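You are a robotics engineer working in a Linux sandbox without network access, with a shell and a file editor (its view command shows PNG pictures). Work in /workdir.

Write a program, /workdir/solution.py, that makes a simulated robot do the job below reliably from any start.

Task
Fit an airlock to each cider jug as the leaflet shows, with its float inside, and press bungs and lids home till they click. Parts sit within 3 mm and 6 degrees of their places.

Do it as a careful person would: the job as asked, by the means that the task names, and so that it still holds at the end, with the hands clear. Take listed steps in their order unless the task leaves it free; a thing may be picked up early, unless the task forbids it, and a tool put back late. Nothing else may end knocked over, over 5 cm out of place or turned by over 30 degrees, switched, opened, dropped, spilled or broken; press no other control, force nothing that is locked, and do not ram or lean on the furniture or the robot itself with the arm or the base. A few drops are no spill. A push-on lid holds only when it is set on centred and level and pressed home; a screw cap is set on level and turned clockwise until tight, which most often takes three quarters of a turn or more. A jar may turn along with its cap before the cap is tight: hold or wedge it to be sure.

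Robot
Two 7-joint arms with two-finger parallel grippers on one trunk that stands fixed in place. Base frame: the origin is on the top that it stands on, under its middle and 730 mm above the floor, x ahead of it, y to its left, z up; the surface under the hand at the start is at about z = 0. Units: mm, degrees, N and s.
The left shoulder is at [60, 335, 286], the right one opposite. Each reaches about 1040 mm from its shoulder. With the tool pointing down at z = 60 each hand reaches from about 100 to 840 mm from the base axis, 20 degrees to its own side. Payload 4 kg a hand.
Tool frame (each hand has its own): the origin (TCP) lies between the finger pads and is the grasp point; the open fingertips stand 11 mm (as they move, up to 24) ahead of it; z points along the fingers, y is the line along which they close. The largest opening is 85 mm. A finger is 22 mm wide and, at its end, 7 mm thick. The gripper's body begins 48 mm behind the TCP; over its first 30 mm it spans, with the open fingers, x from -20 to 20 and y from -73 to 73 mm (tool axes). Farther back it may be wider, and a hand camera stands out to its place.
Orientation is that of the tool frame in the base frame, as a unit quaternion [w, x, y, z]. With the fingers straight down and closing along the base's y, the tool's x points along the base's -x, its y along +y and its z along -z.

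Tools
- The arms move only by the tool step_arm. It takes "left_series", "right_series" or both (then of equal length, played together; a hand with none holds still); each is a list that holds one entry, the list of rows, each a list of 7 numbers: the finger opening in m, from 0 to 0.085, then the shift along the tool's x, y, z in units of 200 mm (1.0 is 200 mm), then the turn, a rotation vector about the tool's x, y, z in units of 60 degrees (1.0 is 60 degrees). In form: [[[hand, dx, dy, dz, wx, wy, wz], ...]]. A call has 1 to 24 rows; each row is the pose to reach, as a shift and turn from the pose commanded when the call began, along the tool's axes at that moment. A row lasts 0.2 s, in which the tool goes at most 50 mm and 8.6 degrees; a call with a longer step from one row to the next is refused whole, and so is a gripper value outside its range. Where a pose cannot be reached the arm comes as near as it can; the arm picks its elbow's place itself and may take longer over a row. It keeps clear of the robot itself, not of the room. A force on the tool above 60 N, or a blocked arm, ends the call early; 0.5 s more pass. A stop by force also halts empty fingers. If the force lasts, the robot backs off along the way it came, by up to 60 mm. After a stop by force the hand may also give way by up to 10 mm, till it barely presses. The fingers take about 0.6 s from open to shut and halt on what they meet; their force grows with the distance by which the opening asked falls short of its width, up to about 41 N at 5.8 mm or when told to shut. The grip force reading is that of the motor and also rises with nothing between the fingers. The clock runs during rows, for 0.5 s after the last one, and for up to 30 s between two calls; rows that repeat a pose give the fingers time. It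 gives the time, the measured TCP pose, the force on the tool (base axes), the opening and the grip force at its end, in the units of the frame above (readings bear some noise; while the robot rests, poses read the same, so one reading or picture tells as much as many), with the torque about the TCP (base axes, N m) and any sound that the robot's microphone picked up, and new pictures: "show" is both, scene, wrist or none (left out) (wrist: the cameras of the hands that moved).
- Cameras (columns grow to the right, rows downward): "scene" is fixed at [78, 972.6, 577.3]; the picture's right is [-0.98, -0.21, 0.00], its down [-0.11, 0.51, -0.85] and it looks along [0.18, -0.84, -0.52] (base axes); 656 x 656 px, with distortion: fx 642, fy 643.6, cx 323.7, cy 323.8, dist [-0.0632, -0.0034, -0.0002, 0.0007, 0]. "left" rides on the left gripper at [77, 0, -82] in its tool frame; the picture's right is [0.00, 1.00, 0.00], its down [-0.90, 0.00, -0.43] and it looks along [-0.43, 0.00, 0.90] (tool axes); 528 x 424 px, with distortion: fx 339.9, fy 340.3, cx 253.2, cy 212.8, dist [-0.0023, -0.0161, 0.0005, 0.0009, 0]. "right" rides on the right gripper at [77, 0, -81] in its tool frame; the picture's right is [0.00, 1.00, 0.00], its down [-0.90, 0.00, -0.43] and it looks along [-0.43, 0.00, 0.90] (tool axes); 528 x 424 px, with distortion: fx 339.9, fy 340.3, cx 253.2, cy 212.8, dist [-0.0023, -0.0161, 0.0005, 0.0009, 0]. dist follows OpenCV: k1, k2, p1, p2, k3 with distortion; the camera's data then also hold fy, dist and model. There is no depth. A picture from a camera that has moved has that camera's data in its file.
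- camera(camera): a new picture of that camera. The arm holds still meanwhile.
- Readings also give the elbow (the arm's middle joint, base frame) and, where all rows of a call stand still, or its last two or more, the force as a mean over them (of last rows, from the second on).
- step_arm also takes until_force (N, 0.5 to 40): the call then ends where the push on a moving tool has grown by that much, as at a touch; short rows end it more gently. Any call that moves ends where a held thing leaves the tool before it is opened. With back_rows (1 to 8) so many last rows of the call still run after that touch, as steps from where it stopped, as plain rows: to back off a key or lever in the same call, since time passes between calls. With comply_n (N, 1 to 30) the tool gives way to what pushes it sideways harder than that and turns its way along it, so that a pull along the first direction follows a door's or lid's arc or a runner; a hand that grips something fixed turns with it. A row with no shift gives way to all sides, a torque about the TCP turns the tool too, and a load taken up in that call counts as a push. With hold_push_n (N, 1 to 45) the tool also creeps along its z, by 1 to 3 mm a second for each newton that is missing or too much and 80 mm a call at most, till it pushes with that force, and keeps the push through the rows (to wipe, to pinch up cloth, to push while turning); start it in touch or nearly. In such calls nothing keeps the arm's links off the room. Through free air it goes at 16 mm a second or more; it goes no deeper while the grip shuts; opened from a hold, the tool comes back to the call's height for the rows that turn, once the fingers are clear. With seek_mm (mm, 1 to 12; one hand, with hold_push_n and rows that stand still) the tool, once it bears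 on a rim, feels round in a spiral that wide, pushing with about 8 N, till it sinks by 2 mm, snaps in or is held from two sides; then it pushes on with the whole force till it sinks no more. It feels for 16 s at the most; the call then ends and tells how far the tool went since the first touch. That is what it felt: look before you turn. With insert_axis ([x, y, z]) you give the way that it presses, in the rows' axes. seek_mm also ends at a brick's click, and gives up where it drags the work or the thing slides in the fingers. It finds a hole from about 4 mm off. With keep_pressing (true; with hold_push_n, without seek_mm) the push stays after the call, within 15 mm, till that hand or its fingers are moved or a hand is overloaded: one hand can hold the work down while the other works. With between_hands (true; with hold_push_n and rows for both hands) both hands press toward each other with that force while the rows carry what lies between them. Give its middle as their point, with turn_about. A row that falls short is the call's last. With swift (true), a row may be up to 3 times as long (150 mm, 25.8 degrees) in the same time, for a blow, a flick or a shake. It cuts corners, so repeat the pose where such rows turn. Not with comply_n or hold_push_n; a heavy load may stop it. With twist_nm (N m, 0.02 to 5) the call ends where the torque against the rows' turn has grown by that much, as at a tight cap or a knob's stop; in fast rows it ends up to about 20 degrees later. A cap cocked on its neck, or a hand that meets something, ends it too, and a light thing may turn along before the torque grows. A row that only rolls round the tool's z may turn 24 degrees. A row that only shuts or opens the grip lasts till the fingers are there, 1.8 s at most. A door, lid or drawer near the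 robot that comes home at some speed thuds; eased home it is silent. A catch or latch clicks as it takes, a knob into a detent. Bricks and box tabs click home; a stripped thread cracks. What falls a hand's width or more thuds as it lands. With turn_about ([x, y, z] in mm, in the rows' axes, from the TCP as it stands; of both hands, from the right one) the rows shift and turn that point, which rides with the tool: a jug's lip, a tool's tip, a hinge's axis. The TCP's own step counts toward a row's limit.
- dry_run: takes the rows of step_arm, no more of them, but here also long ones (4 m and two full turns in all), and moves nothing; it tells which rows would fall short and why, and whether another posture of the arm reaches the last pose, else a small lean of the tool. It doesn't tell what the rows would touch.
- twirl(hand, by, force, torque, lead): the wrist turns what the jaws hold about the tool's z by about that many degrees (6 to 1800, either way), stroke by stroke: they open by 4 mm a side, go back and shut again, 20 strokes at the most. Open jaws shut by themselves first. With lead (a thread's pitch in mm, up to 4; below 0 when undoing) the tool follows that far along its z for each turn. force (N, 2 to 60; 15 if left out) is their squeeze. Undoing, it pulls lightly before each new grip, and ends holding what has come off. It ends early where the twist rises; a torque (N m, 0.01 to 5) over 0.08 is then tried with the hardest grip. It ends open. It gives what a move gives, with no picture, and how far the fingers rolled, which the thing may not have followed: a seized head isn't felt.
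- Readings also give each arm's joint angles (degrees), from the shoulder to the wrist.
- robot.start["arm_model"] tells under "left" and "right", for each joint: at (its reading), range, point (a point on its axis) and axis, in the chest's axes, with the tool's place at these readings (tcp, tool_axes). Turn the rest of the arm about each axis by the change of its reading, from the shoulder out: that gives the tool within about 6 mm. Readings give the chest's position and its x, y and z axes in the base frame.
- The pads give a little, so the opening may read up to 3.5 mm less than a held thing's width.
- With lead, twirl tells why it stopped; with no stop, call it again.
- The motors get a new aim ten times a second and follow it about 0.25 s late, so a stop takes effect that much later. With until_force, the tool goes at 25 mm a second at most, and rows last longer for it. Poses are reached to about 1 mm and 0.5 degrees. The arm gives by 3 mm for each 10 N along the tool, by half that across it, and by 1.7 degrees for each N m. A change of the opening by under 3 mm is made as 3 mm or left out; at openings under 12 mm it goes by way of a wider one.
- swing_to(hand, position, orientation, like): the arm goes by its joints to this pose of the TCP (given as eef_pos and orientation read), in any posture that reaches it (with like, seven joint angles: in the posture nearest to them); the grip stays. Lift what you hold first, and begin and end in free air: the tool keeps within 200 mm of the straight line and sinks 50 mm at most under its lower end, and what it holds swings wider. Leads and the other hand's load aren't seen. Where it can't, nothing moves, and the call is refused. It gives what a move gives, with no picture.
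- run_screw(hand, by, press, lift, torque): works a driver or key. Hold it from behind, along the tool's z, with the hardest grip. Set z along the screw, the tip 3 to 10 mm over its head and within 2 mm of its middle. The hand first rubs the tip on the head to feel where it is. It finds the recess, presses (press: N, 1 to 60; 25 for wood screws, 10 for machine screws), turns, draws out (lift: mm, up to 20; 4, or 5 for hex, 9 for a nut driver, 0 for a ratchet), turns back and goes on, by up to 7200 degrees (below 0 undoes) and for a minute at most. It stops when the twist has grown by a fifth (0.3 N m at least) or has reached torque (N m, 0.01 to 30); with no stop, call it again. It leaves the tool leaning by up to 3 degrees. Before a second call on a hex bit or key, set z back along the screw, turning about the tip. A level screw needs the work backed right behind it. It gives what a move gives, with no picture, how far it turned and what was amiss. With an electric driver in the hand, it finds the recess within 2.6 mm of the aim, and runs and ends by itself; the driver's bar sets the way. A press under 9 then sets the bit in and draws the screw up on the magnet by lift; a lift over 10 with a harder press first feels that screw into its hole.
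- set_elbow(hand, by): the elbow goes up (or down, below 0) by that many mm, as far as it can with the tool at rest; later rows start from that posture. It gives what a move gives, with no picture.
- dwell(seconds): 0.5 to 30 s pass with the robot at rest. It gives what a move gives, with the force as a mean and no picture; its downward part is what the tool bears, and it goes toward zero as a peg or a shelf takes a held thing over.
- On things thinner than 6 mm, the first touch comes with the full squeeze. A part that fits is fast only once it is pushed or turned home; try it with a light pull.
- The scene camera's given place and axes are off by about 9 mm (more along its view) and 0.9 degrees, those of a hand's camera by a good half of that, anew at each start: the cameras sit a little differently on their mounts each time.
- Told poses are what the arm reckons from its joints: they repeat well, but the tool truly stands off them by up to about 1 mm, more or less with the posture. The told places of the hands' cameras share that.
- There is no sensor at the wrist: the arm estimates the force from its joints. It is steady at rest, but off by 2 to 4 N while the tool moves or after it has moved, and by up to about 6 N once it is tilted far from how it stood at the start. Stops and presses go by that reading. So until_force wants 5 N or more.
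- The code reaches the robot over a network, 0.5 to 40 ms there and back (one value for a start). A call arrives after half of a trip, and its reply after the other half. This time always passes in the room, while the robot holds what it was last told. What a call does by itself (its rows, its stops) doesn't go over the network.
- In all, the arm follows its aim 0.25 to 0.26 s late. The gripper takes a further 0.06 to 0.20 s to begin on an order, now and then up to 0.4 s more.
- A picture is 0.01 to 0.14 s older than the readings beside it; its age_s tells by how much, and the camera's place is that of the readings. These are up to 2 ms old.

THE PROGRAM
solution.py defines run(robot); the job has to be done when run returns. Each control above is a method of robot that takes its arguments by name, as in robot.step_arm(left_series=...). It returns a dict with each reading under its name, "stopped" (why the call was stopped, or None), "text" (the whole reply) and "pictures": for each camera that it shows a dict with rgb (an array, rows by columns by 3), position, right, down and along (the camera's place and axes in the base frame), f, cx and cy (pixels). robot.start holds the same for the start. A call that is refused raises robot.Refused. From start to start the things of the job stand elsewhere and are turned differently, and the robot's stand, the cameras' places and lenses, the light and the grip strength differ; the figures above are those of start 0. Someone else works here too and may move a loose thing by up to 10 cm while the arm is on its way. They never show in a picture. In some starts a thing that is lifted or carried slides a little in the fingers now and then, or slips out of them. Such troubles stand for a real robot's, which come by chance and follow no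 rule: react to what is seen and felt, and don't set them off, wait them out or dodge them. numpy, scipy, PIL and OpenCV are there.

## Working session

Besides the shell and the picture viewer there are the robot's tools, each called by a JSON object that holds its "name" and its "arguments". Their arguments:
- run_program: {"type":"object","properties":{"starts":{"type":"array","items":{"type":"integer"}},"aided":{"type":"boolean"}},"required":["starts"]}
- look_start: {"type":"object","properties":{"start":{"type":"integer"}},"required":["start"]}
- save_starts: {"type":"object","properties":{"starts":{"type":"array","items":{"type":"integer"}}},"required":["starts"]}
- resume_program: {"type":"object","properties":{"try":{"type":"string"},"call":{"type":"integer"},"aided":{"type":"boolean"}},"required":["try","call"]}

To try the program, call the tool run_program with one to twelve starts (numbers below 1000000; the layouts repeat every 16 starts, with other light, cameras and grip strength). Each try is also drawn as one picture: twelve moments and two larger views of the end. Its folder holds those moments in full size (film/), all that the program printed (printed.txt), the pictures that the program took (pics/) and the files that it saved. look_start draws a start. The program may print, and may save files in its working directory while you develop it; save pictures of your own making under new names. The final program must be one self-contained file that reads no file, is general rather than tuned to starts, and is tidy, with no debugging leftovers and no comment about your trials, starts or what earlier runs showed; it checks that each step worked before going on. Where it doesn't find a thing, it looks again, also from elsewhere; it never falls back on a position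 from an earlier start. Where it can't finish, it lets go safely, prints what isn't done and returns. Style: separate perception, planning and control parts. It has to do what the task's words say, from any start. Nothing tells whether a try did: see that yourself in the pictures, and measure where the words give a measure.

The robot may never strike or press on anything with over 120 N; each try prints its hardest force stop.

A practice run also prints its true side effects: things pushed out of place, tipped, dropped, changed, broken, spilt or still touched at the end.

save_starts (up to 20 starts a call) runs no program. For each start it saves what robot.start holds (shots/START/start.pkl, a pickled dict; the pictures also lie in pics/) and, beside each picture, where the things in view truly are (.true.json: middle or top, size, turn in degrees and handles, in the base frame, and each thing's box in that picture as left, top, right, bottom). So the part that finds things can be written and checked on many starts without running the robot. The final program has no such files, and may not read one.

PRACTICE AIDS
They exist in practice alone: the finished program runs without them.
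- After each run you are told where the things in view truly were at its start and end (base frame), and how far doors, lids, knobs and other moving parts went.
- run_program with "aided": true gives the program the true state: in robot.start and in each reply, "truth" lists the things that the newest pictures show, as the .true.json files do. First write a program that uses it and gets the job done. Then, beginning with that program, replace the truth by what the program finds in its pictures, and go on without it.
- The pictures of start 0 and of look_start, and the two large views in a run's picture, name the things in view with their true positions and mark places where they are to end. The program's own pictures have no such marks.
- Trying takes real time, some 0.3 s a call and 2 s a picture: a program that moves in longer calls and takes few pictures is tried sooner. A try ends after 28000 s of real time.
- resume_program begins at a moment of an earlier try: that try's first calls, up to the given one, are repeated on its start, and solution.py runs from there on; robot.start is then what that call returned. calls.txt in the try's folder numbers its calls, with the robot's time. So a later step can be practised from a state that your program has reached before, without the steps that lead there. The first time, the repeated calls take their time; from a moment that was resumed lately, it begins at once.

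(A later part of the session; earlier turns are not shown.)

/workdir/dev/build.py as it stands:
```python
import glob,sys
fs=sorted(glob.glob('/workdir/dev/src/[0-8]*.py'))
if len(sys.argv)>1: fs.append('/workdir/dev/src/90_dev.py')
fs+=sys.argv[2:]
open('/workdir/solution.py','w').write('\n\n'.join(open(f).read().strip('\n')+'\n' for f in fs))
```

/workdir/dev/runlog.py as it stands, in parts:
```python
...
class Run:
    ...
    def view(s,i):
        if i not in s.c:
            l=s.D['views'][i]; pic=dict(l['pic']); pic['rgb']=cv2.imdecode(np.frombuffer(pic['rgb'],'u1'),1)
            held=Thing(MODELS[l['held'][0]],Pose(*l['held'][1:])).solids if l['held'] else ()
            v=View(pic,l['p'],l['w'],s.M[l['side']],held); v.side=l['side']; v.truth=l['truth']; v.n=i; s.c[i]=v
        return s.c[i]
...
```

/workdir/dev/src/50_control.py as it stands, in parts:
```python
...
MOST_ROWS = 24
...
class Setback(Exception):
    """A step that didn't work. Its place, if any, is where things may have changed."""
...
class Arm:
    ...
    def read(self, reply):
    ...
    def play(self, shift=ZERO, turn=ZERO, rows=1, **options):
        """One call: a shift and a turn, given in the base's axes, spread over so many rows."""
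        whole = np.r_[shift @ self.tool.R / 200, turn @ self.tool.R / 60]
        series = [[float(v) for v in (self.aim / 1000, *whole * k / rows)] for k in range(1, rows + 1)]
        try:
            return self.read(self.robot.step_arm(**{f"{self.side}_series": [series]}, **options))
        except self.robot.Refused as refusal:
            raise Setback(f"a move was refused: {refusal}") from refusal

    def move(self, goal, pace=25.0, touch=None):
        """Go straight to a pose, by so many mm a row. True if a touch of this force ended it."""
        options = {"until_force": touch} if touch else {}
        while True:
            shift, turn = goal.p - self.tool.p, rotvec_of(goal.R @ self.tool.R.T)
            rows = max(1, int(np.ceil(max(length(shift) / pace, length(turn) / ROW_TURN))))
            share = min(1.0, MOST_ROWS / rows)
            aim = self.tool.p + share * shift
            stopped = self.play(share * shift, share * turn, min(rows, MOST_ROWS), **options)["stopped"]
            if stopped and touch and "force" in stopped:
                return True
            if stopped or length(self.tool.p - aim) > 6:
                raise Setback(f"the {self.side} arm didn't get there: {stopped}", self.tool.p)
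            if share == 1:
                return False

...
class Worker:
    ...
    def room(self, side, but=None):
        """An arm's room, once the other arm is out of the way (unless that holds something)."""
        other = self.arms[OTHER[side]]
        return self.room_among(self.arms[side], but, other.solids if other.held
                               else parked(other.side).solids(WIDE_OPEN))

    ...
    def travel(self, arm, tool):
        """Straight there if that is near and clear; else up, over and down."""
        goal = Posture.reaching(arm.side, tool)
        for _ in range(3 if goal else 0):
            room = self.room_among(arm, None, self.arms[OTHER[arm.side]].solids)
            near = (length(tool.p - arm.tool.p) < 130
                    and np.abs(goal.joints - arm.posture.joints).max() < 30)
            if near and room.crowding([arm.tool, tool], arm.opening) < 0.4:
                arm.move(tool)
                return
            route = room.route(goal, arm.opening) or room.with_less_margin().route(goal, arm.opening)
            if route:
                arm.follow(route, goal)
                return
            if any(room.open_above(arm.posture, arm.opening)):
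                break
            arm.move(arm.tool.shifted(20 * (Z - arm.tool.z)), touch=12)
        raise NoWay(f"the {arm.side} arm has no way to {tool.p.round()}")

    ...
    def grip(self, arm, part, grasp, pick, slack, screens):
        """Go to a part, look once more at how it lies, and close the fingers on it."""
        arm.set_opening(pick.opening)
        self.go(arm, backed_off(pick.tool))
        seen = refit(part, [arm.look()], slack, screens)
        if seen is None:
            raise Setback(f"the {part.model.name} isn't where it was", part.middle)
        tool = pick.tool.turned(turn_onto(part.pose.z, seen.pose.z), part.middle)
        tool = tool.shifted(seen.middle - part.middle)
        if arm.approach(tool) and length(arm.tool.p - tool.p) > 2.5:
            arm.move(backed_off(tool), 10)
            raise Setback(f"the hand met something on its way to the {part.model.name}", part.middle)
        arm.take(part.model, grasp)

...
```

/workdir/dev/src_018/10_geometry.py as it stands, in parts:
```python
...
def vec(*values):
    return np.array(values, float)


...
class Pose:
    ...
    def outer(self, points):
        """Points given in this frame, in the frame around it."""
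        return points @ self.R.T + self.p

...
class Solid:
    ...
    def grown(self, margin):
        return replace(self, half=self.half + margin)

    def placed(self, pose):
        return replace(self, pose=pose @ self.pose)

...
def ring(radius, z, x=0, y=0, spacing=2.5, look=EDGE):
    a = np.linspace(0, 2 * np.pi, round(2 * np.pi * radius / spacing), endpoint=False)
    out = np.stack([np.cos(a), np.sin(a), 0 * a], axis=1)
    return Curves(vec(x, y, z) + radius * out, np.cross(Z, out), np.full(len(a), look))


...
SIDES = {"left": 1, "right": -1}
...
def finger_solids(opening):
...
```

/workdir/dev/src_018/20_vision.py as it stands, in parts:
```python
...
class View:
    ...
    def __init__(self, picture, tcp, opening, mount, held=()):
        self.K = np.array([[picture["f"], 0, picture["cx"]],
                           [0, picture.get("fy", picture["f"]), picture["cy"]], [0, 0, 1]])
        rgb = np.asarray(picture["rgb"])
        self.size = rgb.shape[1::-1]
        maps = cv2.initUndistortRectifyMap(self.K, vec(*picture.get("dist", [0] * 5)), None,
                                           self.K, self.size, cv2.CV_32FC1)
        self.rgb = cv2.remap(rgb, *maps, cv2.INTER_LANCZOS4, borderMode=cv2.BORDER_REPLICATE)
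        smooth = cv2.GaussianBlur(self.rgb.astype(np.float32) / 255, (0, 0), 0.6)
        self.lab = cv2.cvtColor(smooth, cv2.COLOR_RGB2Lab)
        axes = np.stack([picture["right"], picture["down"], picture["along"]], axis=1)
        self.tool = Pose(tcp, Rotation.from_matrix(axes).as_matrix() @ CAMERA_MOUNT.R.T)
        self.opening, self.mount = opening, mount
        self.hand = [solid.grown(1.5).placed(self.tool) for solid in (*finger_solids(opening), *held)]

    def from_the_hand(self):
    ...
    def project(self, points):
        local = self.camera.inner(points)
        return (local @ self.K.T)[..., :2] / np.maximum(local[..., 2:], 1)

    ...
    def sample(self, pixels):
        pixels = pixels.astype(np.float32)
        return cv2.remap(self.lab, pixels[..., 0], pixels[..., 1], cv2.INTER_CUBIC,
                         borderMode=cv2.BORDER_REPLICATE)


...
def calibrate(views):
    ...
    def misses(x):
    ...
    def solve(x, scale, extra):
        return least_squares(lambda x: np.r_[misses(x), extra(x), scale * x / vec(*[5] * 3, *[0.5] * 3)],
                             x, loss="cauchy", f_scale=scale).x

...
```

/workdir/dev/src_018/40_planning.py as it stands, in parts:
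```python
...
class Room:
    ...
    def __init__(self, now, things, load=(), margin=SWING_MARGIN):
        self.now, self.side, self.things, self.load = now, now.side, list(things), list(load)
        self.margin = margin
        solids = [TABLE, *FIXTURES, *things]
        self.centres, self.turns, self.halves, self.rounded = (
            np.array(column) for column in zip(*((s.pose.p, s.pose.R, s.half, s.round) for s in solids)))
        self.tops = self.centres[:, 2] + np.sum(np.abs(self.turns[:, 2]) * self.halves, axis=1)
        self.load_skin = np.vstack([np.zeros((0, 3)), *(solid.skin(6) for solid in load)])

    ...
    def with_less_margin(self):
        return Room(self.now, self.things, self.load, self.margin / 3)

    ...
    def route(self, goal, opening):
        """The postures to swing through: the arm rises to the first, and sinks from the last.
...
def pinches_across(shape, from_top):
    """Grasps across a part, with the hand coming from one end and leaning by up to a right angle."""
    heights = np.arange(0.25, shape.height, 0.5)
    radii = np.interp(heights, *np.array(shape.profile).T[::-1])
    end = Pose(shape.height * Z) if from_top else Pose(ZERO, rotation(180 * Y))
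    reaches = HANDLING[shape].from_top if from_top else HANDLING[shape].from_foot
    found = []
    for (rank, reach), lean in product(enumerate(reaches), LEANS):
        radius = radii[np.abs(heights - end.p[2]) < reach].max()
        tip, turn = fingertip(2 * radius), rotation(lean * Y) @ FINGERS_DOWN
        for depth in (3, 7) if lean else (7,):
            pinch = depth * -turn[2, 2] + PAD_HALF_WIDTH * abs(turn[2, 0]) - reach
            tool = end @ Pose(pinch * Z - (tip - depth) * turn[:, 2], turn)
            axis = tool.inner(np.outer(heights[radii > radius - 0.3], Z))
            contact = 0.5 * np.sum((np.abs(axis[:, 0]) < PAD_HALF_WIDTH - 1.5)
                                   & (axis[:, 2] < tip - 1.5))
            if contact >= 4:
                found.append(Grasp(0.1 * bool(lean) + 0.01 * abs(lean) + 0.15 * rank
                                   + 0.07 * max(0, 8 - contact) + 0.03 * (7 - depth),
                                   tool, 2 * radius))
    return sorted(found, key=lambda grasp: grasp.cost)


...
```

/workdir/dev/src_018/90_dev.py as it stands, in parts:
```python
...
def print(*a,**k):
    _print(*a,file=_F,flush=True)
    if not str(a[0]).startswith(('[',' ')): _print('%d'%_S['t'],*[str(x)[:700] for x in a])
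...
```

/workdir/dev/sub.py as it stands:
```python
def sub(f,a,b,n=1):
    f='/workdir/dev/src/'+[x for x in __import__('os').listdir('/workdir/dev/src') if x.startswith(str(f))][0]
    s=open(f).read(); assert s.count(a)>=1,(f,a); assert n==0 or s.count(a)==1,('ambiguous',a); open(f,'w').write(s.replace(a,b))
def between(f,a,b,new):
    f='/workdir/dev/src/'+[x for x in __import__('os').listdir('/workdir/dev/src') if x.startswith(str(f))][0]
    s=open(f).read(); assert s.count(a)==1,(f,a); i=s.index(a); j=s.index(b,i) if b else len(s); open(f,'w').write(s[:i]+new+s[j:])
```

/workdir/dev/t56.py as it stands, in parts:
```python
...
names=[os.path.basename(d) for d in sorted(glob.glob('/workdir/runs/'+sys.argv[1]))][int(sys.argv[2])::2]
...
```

```bash
cd /workdir
cat dev/src/00_head.py dev/src/10_geometry.py
```

```text
"""Fit an airlock to each of three cider jugs: bungs, then bodies, then floats, then lids.

The file has five parts: geometry, perception, planning, control and the task itself.
Lengths are in mm, angles in degrees and forces in N, in the robot's base frame.
"""
from contextlib import suppress
from copy import copy
from dataclasses import dataclass, field, replace
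from functools import cache
from itertools import permutations, product

import cv2
import numpy as np
from scipy.ndimage import maximum_filter
from scipy.optimize import least_squares
from scipy.spatial.transform import Rotation

# ======================================================================================
# Geometry: poses, solids and the shapes of the things and of the hand
# ======================================================================================

X, Y, Z = np.eye(3)
ZERO = np.zeros(3)


def vec(*values):
    return np.array(values, float)


def length(v):
    return np.sqrt(np.einsum("...i,...i", v, v))


def unit(v):
    return v / np.maximum(length(v), 1e-9)[..., None]


def angle_between(a, b):
    return float(np.degrees(np.arccos(np.clip(unit(a) @ unit(b), -1, 1))))


def rotation(rotvec):
    return Rotation.from_rotvec(rotvec, degrees=True).as_matrix()


def rotvec_of(matrix):
    return Rotation.from_matrix(matrix).as_rotvec(degrees=True)


def heading(degrees):
    """The level unit vector at this angle from the base's x."""
    return vec(np.cos(np.radians(degrees)), np.sin(np.radians(degrees)), 0)


def leaning(tilt, yaw):
    return np.cos(np.radians(tilt)) * Z + np.sin(np.radians(tilt)) * heading(yaw)


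def axes_along(z, x_hint=None):
    """Axes (as columns) with this z, and x as near to the hint as it can be."""
    z = unit(z)
    if x_hint is None:
        x_hint = X if abs(z[0]) < 0.9 else Y
    x = unit(x_hint - z * (x_hint @ z))
    return np.stack([x, np.cross(z, x), z], axis=1)


def turn_onto(a, b):
    """The least rotation that takes direction a to direction b."""
    return rotation(unit(np.cross(a, b)) * angle_between(a, b))


@dataclass(frozen=True, eq=False)
class Pose:
    p: np.ndarray
    R: np.ndarray = field(default_factory=lambda: np.eye(3))

    def __matmul__(self, other):
        return Pose(self.p + self.R @ other.p, self.R @ other.R)

    @property
    def z(self):
        return self.R[:, 2]

    def inverse(self):
        return Pose(-self.R.T @ self.p, self.R.T)

    def outer(self, points):
        """Points given in this frame, in the frame around it."""
        return points @ self.R.T + self.p

    def inner(self, points):
        """Points given in the frame around this one, in this frame."""
        return (points - self.p) @ self.R

    def shifted(self, shift):
        return Pose(self.p + shift, self.R)

    def turned(self, matrix, about):
        return Pose(about + matrix @ (self.p - about), matrix @ self.R)


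def solid_distance(local, half, rounded):
    """How far points are from a box or a cylinder about the origin; below 0 inside it."""
    x, y, z = (np.abs(local[..., i]) - half[..., i] for i in range(3))
    x = np.where(rounded, length(local[..., :2]) - half[..., 0], x)
    y = np.where(rounded, -np.inf, y)
    outside = np.sqrt(sum(np.maximum(gap, 0) ** 2 for gap in (x, y, z)))
    return outside + np.minimum(np.maximum(np.maximum(x, y), z), 0)


@dataclass(frozen=True, eq=False)
class Solid:
    """A box with these half sizes, or with round=True the cylinder about z within it."""
    pose: Pose
    half: np.ndarray
    round: bool = False

    def distance(self, points):
        return solid_distance(self.pose.inner(points), self.half, self.round)

    def entry(self, eye, rays):
        """How far each ray from the eye goes till it meets the solid (inf if it misses)."""
        normals, half = np.eye(3), self.half
        if self.round:
            normals = np.array([heading(a) for a in (0, 45, 90, 135)] + [Z])
            half = half[[0, 0, 0, 0, 2]]
        start = normals @ self.pose.inner(eye)
        slope = rays @ self.pose.R @ normals.T + 1e-12
        a, b = (-half - start) / slope, (half - start) / slope
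        near, far = np.minimum(a, b).max(axis=-1), np.maximum(a, b).min(axis=-1)
        return np.where((near < far) & (far > 0), near, np.inf)

    def grown(self, margin):
        return replace(self, half=self.half + margin)

    def placed(self, pose):
        return replace(self, pose=pose @ self.pose)

    def skin(self, spacing):
        """Points all over the surface, about this far apart."""
        steps = [np.linspace(-1, 1, int(np.ceil(2 * h / spacing)) + 1) for h in self.half]
        grid = np.stack(np.meshgrid(*steps), axis=-1).reshape(-1, 3)
        grid = grid[np.abs(grid).max(axis=1) == 1]
        if self.round:
            grid[:, :2] = unit(grid[:, :2]) * np.abs(grid[:, :2]).max(axis=1, keepdims=True)
        return self.pose.outer(grid * self.half)


def box(x, y, z):
    """The box that spans these three ranges."""
    spans = np.array([x, y, z], float)
    return Solid(Pose(spans.mean(axis=1)), np.ptp(spans, axis=1) / 2)


def cylinder(radius, z, x=0, y=0):
    return replace(box((x - radius, x + radius), (y - radius, y + radius), z), round=True)


def solids_of(things):
    return [solid for thing in things for solid in thing.solids]


def clearance(points, solids):
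    """How far each point is from the nearest solid; below 0 inside one."""
    gaps = np.full(np.shape(points)[:-1], np.inf)
    for solid in solids:
        gaps = np.minimum(gaps, solid.distance(points))
    return gaps


def floor_height(place, solids):
    """The height of what a thing let down over this place would land on."""
    above = vec(*place[:2], 1000)
    return max([0.0] + [1000 - float(solid.entry(above, -Z)) for solid in solids])


EDGE, DARK_LINE, ANY_LINE = range(3)


@dataclass(frozen=True, eq=False)
class Curves:
    """Points on the curves that a thing shows in a picture, their directions and their look."""
    points: np.ndarray
    tangents: np.ndarray
    look: np.ndarray

    def __getitem__(self, index):
        return Curves(self.points[index], self.tangents[index], self.look[index])

    def seen_from(self, eye):
        return self


def joined(*curves):
    return Curves(*(np.concatenate([getattr(c, name) for c in curves])
                    for name in ("points", "tangents", "look")))


def line(a, b, spacing=2.5):
    a, b = vec(*a), vec(*b)
    n = max(1, round(length(b - a) / spacing))
    points = a + np.outer((np.arange(n) + 0.5) / n, b - a)
    return Curves(points, np.tile(unit(b - a), (n, 1)), np.full(n, EDGE))


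def ring(radius, z, x=0, y=0, spacing=2.5, look=EDGE):
    a = np.linspace(0, 2 * np.pi, round(2 * np.pi * radius / spacing), endpoint=False)
    out = np.stack([np.cos(a), np.sin(a), 0 * a], axis=1)
    return Curves(vec(x, y, z) + radius * out, np.cross(Z, out), np.full(len(a), look))


def rectangle(x, y, z, spacing=6):
    corners = [(x[0], y[0], z), (x[1], y[0], z), (x[1], y[1], z), (x[0], y[1], z)]
    return joined(*(line(corners[i - 1], corners[i], spacing) for i in range(4)))


@dataclass(frozen=True, eq=False)
class Shape:
    """A turned part. Its frame has the origin at its foot and z towards its top."""
    name: str
    profile: tuple      # corners of the outline, (radius, height), from the foot up
    marks: tuple = ()   # further rings: (radius, height, look, outward and upward facing)

    @property
    def height(self):
        return self.profile[-1][1]

    @property
    def radius(self):
        return max(r for r, _ in self.profile)

    @property
    def middle(self):
        return vec(0, 0, self.height / 2)

    @property
    def solids(self):
        """One cylinder for the wide top, and one for the narrow foot if there is one."""
        shoulder = min(h for r, h in self.profile if r == self.radius)
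        top = cylinder(self.radius, (shoulder, self.height))
        if shoulder == 0:
            return (top,)
        return top, cylinder(max(r for r, h in self.profile if h < shoulder), (0, shoulder))

    def resting(self, place, axis):
        """The pose with this axis, its middle over the place and its lowest point level with it."""
        pose = Pose(-axis * self.height / 2, axes_along(axis))
        return pose.shifted(place - self.lowest(pose) * Z)

    def lowest(self, pose):
        return pose.p[2] + min(h * pose.z[2] - r * length(pose.z[:2]) for r, h in self.profile)

    def seen_from(self, eye):
        """The outline, creases and marks that an eye at this place sees."""
        corners = np.array([(0, 0), *self.profile, (0, self.height)], float)
        sides = np.diff(corners, axis=0)
        normals = unit(sides[:, ::-1] * vec(1, -1))

        def facing(points, normal, least=0.05):
            outward = normal[0] * unit(points * vec(1, 1, 0)) + normal[1] * Z
            return np.sum(outward * unit(eye - points), axis=1) > least

        curves = []
        for (r, h), below, above in zip(corners[1:], normals, normals[1:]):
            if below[0] * above[1] > below[1] * above[0]:
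                edge = ring(r, h)
                a, b = facing(edge.points, below), facing(edge.points, above)
                curves.append(edge[(a != b) | (a & (below @ above < 0.3))])
        for (r0, h0), (r1, h1), (out, up) in zip(corners, corners[1:], normals):
            grazing = (r0 + up / max(out, 1e-6) * (h0 - eye[2])) / max(length(eye[:2]), 1e-6)
            if abs(grazing) < 0.95:
                for a in np.arctan2(eye[1], eye[0]) + vec(1, -1) * np.arccos(grazing):
                    way = heading(np.degrees(a))
                    curves.append(line(r0 * way + h0 * Z, r1 * way + h1 * Z))
        curves = joined(*curves)
        sight = curves.points[:, None] + (unit(eye - curves.points)[:, None]
                                          * vec(2, 4, 7, 11, 16, 23, 32, 45)[:, None])
        outline = np.interp(sight[..., 2], corners[1:-1, 1], corners[1:-1, 0], left=0, right=0)
        curves = [curves[~np.any(length(sight[..., :2]) < outline - 0.7, axis=1)]]
        for r, h, look, normal in self.marks:
            mark = ring(r, h, look=look)
            curves.append(mark[facing(mark.points, normal, 0.25)])
        return joined(*curves)


UP, DOWN, OUT = (0, 1), (0, -1), (1, 0)
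BUNG = Shape("bung", ((12, 0), (14.2, 4), (14.2, 14), (19.3, 14), (19.3, 26), (18.3, 27)),
             ((4.75, 25, EDGE, UP), (6.4, 27, EDGE, UP), (18.3, 27, EDGE, UP),
              (19.3, 26, EDGE, OUT), (4.75, 0, EDGE, DOWN)))
BODY = Shape("body", ((3.2, 0), (4.5, 5), (4.5, 32.7), (16.5, 32.7), (16.5, 89), (16.25, 90)),
             ((15.6, 90, ANY_LINE, UP), (16.5, 60, DARK_LINE, OUT)))
FLOAT = Shape("float", ((10.5, 0), (10.5, 34.6), (9.5, 36)),
              ((9.5, 36, EDGE, UP), (9.3, 0, EDGE, DOWN)))
LID = Shape("lid", ((19, 0), (19, 11), (18, 12)), ((19, 11, EDGE, OUT), (17.2, 0, EDGE, DOWN)))
TUBE = joined(ring(4.5, 74.5, spacing=1), ring(2.7, 74.5, spacing=1))     # in the body's cup
RESTING_TILTS = {BUNG: (0, 63, 180), BODY: (90, 180), FLOAT: (0, 90, 180), LID: (0, 180)}


@dataclass(frozen=True, eq=False)
class Squeezed:
    """A shape as it looks when it is scaled along its axes, like rubber in a grip."""
    shape: Shape
    scale: np.ndarray

    def seen_from(self, eye):
        curves = self.shape.seen_from(eye / self.scale)
        return Curves(curves.points * self.scale, unit(curves.tangents * self.scale), curves.look)


@dataclass(frozen=True, eq=False)
class Prop:
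    """A thing that stands on the table: the curves that it shows and the room it takes."""
    name: str
    curves: Curves
    solids: tuple

    def seen_from(self, eye):
        return self.curves


@dataclass(eq=False)
class Thing:
    """A shape or a prop at a place."""
    model: object
    pose: Pose
    score: float = 0.0          # how well the pictures bear it out
    inspected: bool = False     # whether it was seen from close by and from several sides

    @property
    def solids(self):
        return [solid.placed(self.pose) for solid in self.model.solids]

    @property
    def middle(self):
        return self.pose.outer(self.model.middle)


JUGS = (-100, 0, 100)       # along the carrier
PLANK_Z, NECK_Z = 124.5, 152.0
BOARD_Z, RACK_Z, RACKED_BODY_Z, BENCH_Z = 9.0, 45.0, 13.0, 110.0
LEAFLET_SLOPE = 60.0

CARRIER = Prop("carrier", joined(rectangle((-162, 162), (-30, 30), PLANK_Z),
                                 *(ring(24.25, PLANK_Z, x, spacing=4) for x in JUGS)),
               (box((-162, 162), (-52, 52), (0, 47)), box((-162, 162), (-30, 30), (0, PLANK_Z)),
                *(box((x - 6, x + 6), (-52, 52), (0, 118)) for x in (-156, 156)),
                *(cylinder(47, (0, 112), x) for x in JUGS),
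                *(cylinder(21, (0, NECK_Z), x) for x in JUGS)))
BOARD = Prop("board", rectangle((-85, 85), (-105, 105), BOARD_Z),
             (box((-85, 85), (-105, 105), (0, BOARD_Z)),))
RACK = Prop("rack", joined(rectangle((-75, 75), (-3, 88), RACK_Z), BOARD.curves,
                           *(ring(5.5, RACK_Z, *hole) for hole in ((-50, 65), (0, 20), (50, 65)))),
            (*BOARD.solids, box((-75, 75), (-3, 88), (0, RACK_Z))))
BENCH = Prop("bench", joined(line((0, 0, BENCH_Z), (200, 0, BENCH_Z), 5),
                             line((0, 0, BENCH_Z), (0, 250, BENCH_Z), 5)),
             (box((0, 800), (0, 800), (0, BENCH_Z)), box((30, 800), (150, 800), (0, 240))))
LEAFLET = Prop("leaflet", rectangle((-210, 210), (4, 304), 0),
               (box((-210, 210), (0, 306), (-170, 0)),))

# The robot's own stand, and the table with what lines its far edge.

SIDES = {"left": 1, "right": -1}
OTHER = {"left": "right", "right": "left"}


def shoulder(side):
    return vec(60, 330 * SIDES[side], 285.8)


TABLE = box((-500, 1500), (-1500, 1500), (-100, 0))
FIXTURES = (box((790, 1500), (-1500, 1500), (0, 450)),
            box((-90, 60), (-45, 45), (0, 170)),
            box((-400, 10), (-35, 35), (0, 900)),
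            *(cylinder(50, (0, 330), *shoulder(side)[:2]) for side in SIDES))

# The hand, in its tool frame.

PAD_HALF_WIDTH = 11.0
WIDE_OPEN = 85.0
CAMERA_MOUNT = Pose(vec(76.85, 0, -81.4), rotation(-25.48 * Y) @ rotation(90 * Z))


def fingertip(opening):
    """How far the fingertips stand ahead of the TCP: the fingers swing on an arc."""
    return np.sqrt(57.15 ** 2 - (opening / 2 - 4.9) ** 2) - 32.5


def finger_solids(opening):
    h, tip = opening / 2, fingertip(opening)
    solids = []
    for s in (1, -1):
        solids += [box((-11, 11), (s * h, s * (h + 7.5)), (tip - 38, tip)),
                   box((-9, 9), (s * (h + 7), s * (h + 13)), (tip - 40, tip - 6)),
                   box((-19.5, 19.5), (s * (h + 1), s * (h + 32)), (tip - 62, tip - 39))]
    return solids


def hand_solids(opening):
    span = max(opening / 2 + 32, 70)
    return finger_solids(opening) + [
        box((-20, 20), (-span, span), (-100, -48)),
        cylinder(41, (-200, -100)),
        box((35, 104), (-23, 23), (-128, -82)),
        box((35, 87), (-46, 46), (-180, -133)),
        box((-58, -33), (-19, 19), (-126, -86))]
```

```bash
cd /workdir && cat dev/src/30_scene.py; awk 'length>100{print FILENAME": "FNR": "length}' dev/src/[0-8]*.py
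```

```text
# ======================================================================================
# Perception: finding the props and the parts
# ======================================================================================

TABLE_X, TABLE_Y = (20, 760), (-740, 900)
LEVEL = (4, 4, 1.5, 0, 0, 2)
LEAST_PROP_SUPPORT = 0.45


def best_fit(model, poses, views, slack, reach, **how):
    """The best supported of the fits that begin at these poses, or None without any."""
    fits = [fit(model, pose, views, slack, reach=reach, **how) for pose in poses]
    things = [Thing(model, pose, support(model, pose, views, how.get("screens", ())))
              for pose in fits]
    return max(things, key=lambda thing: thing.score, default=None)


def find_carrier(plan):
    poses = plan.search(CARRIER.curves, PLANK_Z, np.arange(0, 180, 2.0), 3, shrink=3)
    return best_fit(CARRIER, poses, plan.views, LEVEL, 5)


def find_leaflet(views, others):
    """The leaflet's print gives many points on its leaning face; its outline does the rest."""
    points = textured_points(views)
    points = points[(points[:, 2] > 20) & (points[:, 2] < 270) & (clearance(points, others) > 25)]
    feet = []
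    for yaw in np.arange(0, 360, 1.0):
        face = rotation(yaw * Z) @ rotation(LEAFLET_SLOPE * X)
        depths = points @ face[:, 2]
        close = np.abs(depths - depths[::3, None]) < 3
        feet += [(row.sum(), face, points[row]) for row in close[np.argsort(-close.sum(1))[:1]]]
    count, face, on_face = max(feet, key=lambda foot: foot[0], default=(0, None, None))
    if count < 12:
        return None
    middle = np.median(on_face, axis=0)
    middle += face[:, 2] * np.median((on_face - middle) @ face[:, 2])
    frame = Pose(middle - face[:, 1] * middle[2] / face[2, 1], face)
    poses = [frame @ Pose(x * X) for x in range(-200, 201, 2)]
    ranked = sorted(poses, key=lambda pose: -support(LEAFLET, pose, views))
    return best_fit(LEAFLET, ranked[:3], views, (4, 4, 0, 0, 0, 1), 4)


def find_props(plan):
    """The carrier, the two boards, the leaflet and the bench, as far as they are seen."""
    views = plan.views
    block = RACK.curves[RACK.curves.points[:, 2] == RACK_Z]
    rack = best_fit(RACK, plan.search(block, RACK_Z, np.arange(0, 360, 4.0), 3, shrink=2),
                    views, LEVEL, 5)
    boards = [pose for pose in plan.search(BOARD.curves, BOARD_Z, np.arange(0, 180, 3.0), 12, 3)
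              if rack is None or length(pose.p - rack.pose.p) > 150]
    found = [find_carrier(plan), rack, best_fit(BOARD, boards[:3], views, LEVEL, 5),
             best_fit(BENCH, plan.search(BENCH.curves, BENCH_Z, [0], 2, shrink=2), views,
                      (4, 4, 1, 0, 0, 0), 5)]
    props = [thing for thing in found if thing and thing.score > LEAST_PROP_SUPPORT]
    leaflet = find_leaflet(views, solids_of(props))
    return {thing.model.name: replace(thing, pose=thing.pose.shifted(-thing.pose.p[2] * Z))
            for thing in (*props, leaflet) if thing}


def saturation(lab):
    """Chroma over lightness, which stays the same in the shade."""
    return np.hypot(lab[..., 1], lab[..., 2]) / (lab[..., 0] + 16)


def hue(lab):
    return np.degrees(np.arctan2(lab[..., 2], lab[..., 1]))


def is_red(lab):
    return (saturation(lab) > 0.75) & (hue(lab) > 20) & (hue(lab) < 46)


def is_orange(lab):
    return (saturation(lab) > 0.63) & (hue(lab) > 46) & (hue(lab) < 68)


def is_pale(lab):
    return (saturation(lab) < 0.26) & (lab[..., 0] > 20)


FLOORS = (0.0, BOARD_Z, RACK_Z, PLANK_Z)
COLOURS = {BUNG: is_orange, BODY: is_pale, FLOAT: is_pale, LID: is_red}
LEAST_SUPPORT = {BUNG: 0.45, BODY: 0.33, FLOAT: 0.42, LID: 0.45}


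def colour_share(part, views, screens=()):
    """The share of the part's face that has its colour in the views."""
    core = part.solids[0]
    points = replace(core, half=0.6 * core.half).skin(6)
    hits = [np.zeros(10)]
    for view in views:
        seen = view.shows(points, screens)
        if seen.any():
            hits.append(COLOURS[part.model](view.sample(view.project(points[None, seen]))[0]))
    return float(np.concatenate(hits).mean())


def overlaps(part, solids):
    """Whether the wide end of a part would take up the same room as any of these solids."""
    core = part.solids[0]
    points = np.vstack([replace(core, half=share * core.half).skin(5) for share in (1, 0.5, 0.1)])
    return clearance(points, solids).min() < -3.5


def has_floor(place, height, solids):
    """Whether there is a surface of this height at the place, or right beside it."""
    return any(abs(floor_height(place + 8 * heading(yaw), solids) - height) < 1
               for yaw in range(0, 360, 90))


def guesses_by_colour(shape, plan, solids):
    """Rough poses of a bung or a lid that are worth a fit, in groups for the same spot."""
    tilts = {BUNG: ((63, 20), (90, 20)), LID: ((25, 60), (155, 90), (90, 20))}[shape]
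    for floor, (tilt, step) in product(FLOORS, ((0, 360), (180, 360), *tilts)):
        poses = [shape.resting(floor * Z, leaning(tilt, yaw)) for yaw in range(0, 360, step)]
        level = poses[0].outer(shape.solids[0].pose.p)[2]
        spots = [spot for spot in plan.blobs(COLOURS[shape], level, shape.radius)
                 if has_floor(spot, floor, solids)]
        yield from ([pose.shifted(spot) for pose in poses] for spot in spots[:6])


def guesses_by_outline(shape, plan, solids):
    """Rough poses of a body or a float, standing or lying, each in a group of its own."""
    top = ring(shape.radius - 0.5, 0, spacing=1.5)
    lying = shape.resting(ZERO, X)
    outline = shape.seen_from(lying.inner(2000 * Z))
    outline = Curves(lying.outer(outline.points), outline.tangents @ lying.R.T, outline.look)
    yaws = np.arange(0, 360 if shape is BODY else 180, 7.5)
    for floor in FLOORS:
        if shape is BODY:
            foot = RACKED_BODY_Z if floor == RACK_Z else floor
            stands = [(Z, foot, foot + shape.height),
                      (-Z, floor, floor + 2 * shape.solids[0].half[2])]
        else:
            stands = [(Z, floor, floor + shape.height)]
        poses = [shape.resting(spot.p + lowest * Z, axis) for axis, lowest, level in stands
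                 for spot in plan.search(top, level - 0.5, [0], 8)]
        poses += [spot.shifted(floor * Z) @ lying
                  for spot in plan.search(outline, floor + shape.radius, yaws, 12)]
        yield from ([pose] for pose in poses if has_floor(pose.outer(shape.middle), floor, solids))


def nearest_views(point, views, screens, count):
    showing = [view for view in views if view.shows(point, screens)]
    return sorted(showing, key=lambda view: length(view.camera.p - point))[:count]


def settle(shape, poses, views, screens):
    """Fit a part to the views from the likeliest of these poses; None if it isn't there."""
    views = nearest_views(poses[0].outer(shape.middle), views, screens, 5)
    if len(views) < 2 or colour_share(Thing(shape, poses[0]), views, screens) < 0.3:
        return None
    how = dict(pivot=shape.middle, screens=screens)
    if len(poses) > 3:
        rough = [best_fit(shape, [pose], views[:2], (3, 3, 1, 3, 3, 6), 3, **how) for pose in poses]
        poses = [thing.pose for thing in sorted(rough, key=lambda thing: -thing.score)[:3]]
    part = best_fit(shape, poses, views, (3, 3, 2, 2, 2, 5), 3, **how)
    if part.score < LEAST_SUPPORT[shape] or colour_share(part, views, screens) < 0.5:
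        return None
    return part


def closed_top(part, views, screens):
    """Above 0 if a float's top is its closed end, below 0 if not; near 0 if the views can't tell.

    The hollow end is much darker than the wall beside it.
    """
    votes = []
    for sign, centre in ((1, part.pose.outer(FLOAT.height * Z)), (-1, part.pose.p)):
        for view in views:
            sight = unit(view.camera.p - centre)
            facing = sign * part.pose.z @ sight
            face = centre + 4 * unit(sight - part.pose.z * (sight @ part.pose.z))
            if facing > 0.25 and view.shows(face, screens):
                wall = np.vstack([part.middle, part.pose.outer(ring(9.8, 0).points) + centre - part.pose.p])
                lightness = view.sample(view.project(np.vstack([face, wall]))[None])[0, :, 0]
                ratio = lightness[0] / np.percentile(lightness[1:], 90)
                votes.append(sign * facing * np.clip((ratio - 0.6) / 0.2, -1, 1))
    return float(np.sum(votes))


def upside_down(part):
    return Thing(part.model, part.pose.turned(rotation(180 * part.pose.R[:, 0]), part.middle),
                 part.score)


def at_rest(part, solids):
    """The part without the small tilt and the small gap to its floor that a fit leaves."""
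    pose = part.pose
    for axis in (Z, -Z, unit(pose.z * vec(1, 1, 0))):
        if angle_between(pose.z, axis) < 4.5:
            pose = pose.turned(turn_onto(pose.z, axis), part.middle)
    floor = floor_height(part.middle, solids)
    floors = vec(0, floor, RACKED_BODY_Z if abs(floor - RACK_Z) < 1 else floor)
    gap = min(part.model.lowest(pose) - floors, key=abs)
    return replace(part, pose=pose.shifted(-gap * Z) if abs(gap) < 4 else pose)


def find_parts(shape, plan, solids, known=()):
    """The loose parts of this shape that the plan shows among solids, best seen first."""
    guesses = guesses_by_colour if shape in (BUNG, LID) else guesses_by_outline
    groups = [[part.pose] for part in known]
    groups += [poses for poses in guesses(shape, plan, solids)
               if not all(overlaps(Thing(shape, pose), solids) for pose in poses)]
    fits = [settle(shape, poses, plan.views, solids) for poses in groups]
    parts = []
    for part in sorted(filter(None, fits), key=lambda part: -part.score):
        if not overlaps(part, solids + solids_of(parts)):
            if shape is FLOAT and closed_top(part, plan.views, solids) < 0:
                part = upside_down(part)
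            parts.append(at_rest(part, solids))
    return parts
dev/src/20_vision.py: 21: 102
dev/src/20_vision.py: 197: 105
dev/src/30_scene.py: 176: 108
dev/src/40_planning.py: 119: 105
dev/src/40_planning.py: 402: 101
dev/src/50_control.py: 59: 103
dev/src/50_control.py: 73: 104
dev/src/50_control.py: 191: 101
dev/src/50_control.py: 284: 101
```

```bash
cd /workdir && python - <<'E'
exec(open('dev/sub.py').read())
sub(10,'''# The robot's own stand, and the table with what lines its far edge.

SIDES''','''# The robot's own stand, and the table with what lines its far edge.

SIDES''')
sub(20,'''        self.hand = [solid.grown(1.5).placed(self.tool) for solid in (*finger_solids(opening), *held)]''',
'''        self.hand = [solid.grown(1.5).placed(self.tool)
                     for solid in (*finger_solids(opening), *held)]''')
sub(20,'''        return least_squares(lambda x: np.r_[misses(x), extra(x), scale * x / vec(*[5] * 3, *[0.5] * 3)],
                             x, loss="cauchy", f_scale=scale).x''','''        slack = vec(5, 5, 5, 0.5, 0.5, 0.5)
        return least_squares(lambda x: np.r_[misses(x), extra(x), scale * x / slack], x,
                             loss="cauchy", f_scale=scale).x''')
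sub(30,'''                wall = np.vstack([part.middle, part.pose.outer(ring(9.8, 0).points) + centre - part.pose.p])
                lightness = view.sample(view.project(np.vstack([face, wall]))[None])[0, :, 0]''',
'''                rim = centre + ring(9.8, 0).points @ part.pose.R.T
                pixels = view.project(np.vstack([face, part.middle, rim]))
                lightness = view.sample(pixels[None])[0, :, 0]''')
sub(40,'''        self.centres, self.turns, self.halves, self.rounded = (
            np.array(column) for column in zip(*((s.pose.p, s.pose.R, s.half, s.round) for s in solids)))''',
'''        columns = zip(*((s.pose.p, s.pose.R, s.half, s.round) for s in solids))
        self.centres, self.turns, self.halves, self.rounded = map(np.array, columns)''')
sub(40,'''"""Grasps across a part, with the hand coming from one end and leaning by up to a right angle."""''','''"""Grasps across a part, the hand coming from one end and leaning by up to a right angle."""''')
sub(50,'''        series = [[float(v) for v in (self.aim / 1000, *whole * k / rows)] for k in range(1, rows + 1)]''',
'''        series = [[self.aim / 1000, *(whole * k / rows).tolist()] for k in range(1, rows + 1)]''')
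sub(50,'''            stopped = self.play(share * shift, share * turn, min(rows, MOST_ROWS), **options)["stopped"]
''','''            reply = self.play(share * shift, share * turn, min(rows, MOST_ROWS), **options)
            stopped = reply["stopped"]
''')
sub(50,'''            route = room.route(goal, arm.opening) or room.with_less_margin().route(goal, arm.opening)''',
'''            route = (room.route(goal, arm.opening)
                     or room.with_less_margin().route(goal, arm.opening))''')
sub(50,'''            raise Setback(f"the hand met something on its way to the {part.model.name}", part.middle)''',
'''            raise Setback(f"something is in the way to the {part.model.name}", part.middle)''')
E
awk 'length>100{print FILENAME": "FNR": "length}' dev/src/[0-8]*.py; sed -n 333,345p dev/src/40_planning.py
python - <<'E'
import ast,re,glob
src='\n'.join(open(f).read() for f in sorted(glob.glob('/workdir/dev/src/[0-8]*.py')))
t=ast.parse(src); names=[]
for n in ast.walk(t):
    if isinstance(n,(ast.FunctionDef,ast.ClassDef)): names.append(n.name)
    if isinstance(n,ast.Name) and isinstance(n.ctx,ast.Store): names.append(n.id)
    if isinstance(n,ast.Attribute) and isinstance(n.ctx,ast.Store): names.append(n.attr)
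    if isinstance(n,ast.arg): names.append(n.arg)
    if isinstance(n,(ast.Import,ast.ImportFrom)): names+=[a.asname or a.name for a in n.names]
print([n for n in set(names) if len(re.findall(r'\b'+n+r'\b',src))<2])
for f in ast.walk(t):
    if isinstance(f,ast.FunctionDef):
        st={n.id for n in ast.walk(f) if isinstance(n,ast.Name) and isinstance(n.ctx,ast.Store)}|{a.arg for a in f.args.args}
        ld={n.id for n in ast.walk(f) if isinstance(n,ast.Name) and isinstance(n.ctx,ast.Load)}
        if st-ld-{'_','self'}: print(f.name,st-ld-{'_','self'})
E
```

```text
    tools = [hover.shifted(a * across + b * np.cross(across, Z) + c * Z)
             for a, b, c in product((-65, -35, 0, 35, 65), (-110, -75, -45, 0, 45, 75, 110),
                                    (0, 35, 70))]

    def sight(tool):
        return (tool @ CAMERA_MOUNT).p - mouth

    def cost(tool):
        hand = [solid.grown(2).placed(tool) for solid in (*finger_solids(opening), *room.load)]
        return (3 * (1 - in_sight(rim, tool, hand).mean()) + length(sight(tool)) / 200
                + angle_between(sight(tool), Z) / 150 + length(tool.p - hover.p) / 500)

    options = choices(room, tools, opening, cost)
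['__matmul__', 'run', '__getitem__']
seen_from {'eye'}
seen_from {'eye'}
```

```bash
cd /workdir && python dev/build.py dev && python -c "import solution" && rm -rf dev/src_022 && cp -r dev/src dev/src_022 && rm -f log.txt
```

```text
(no output)
```

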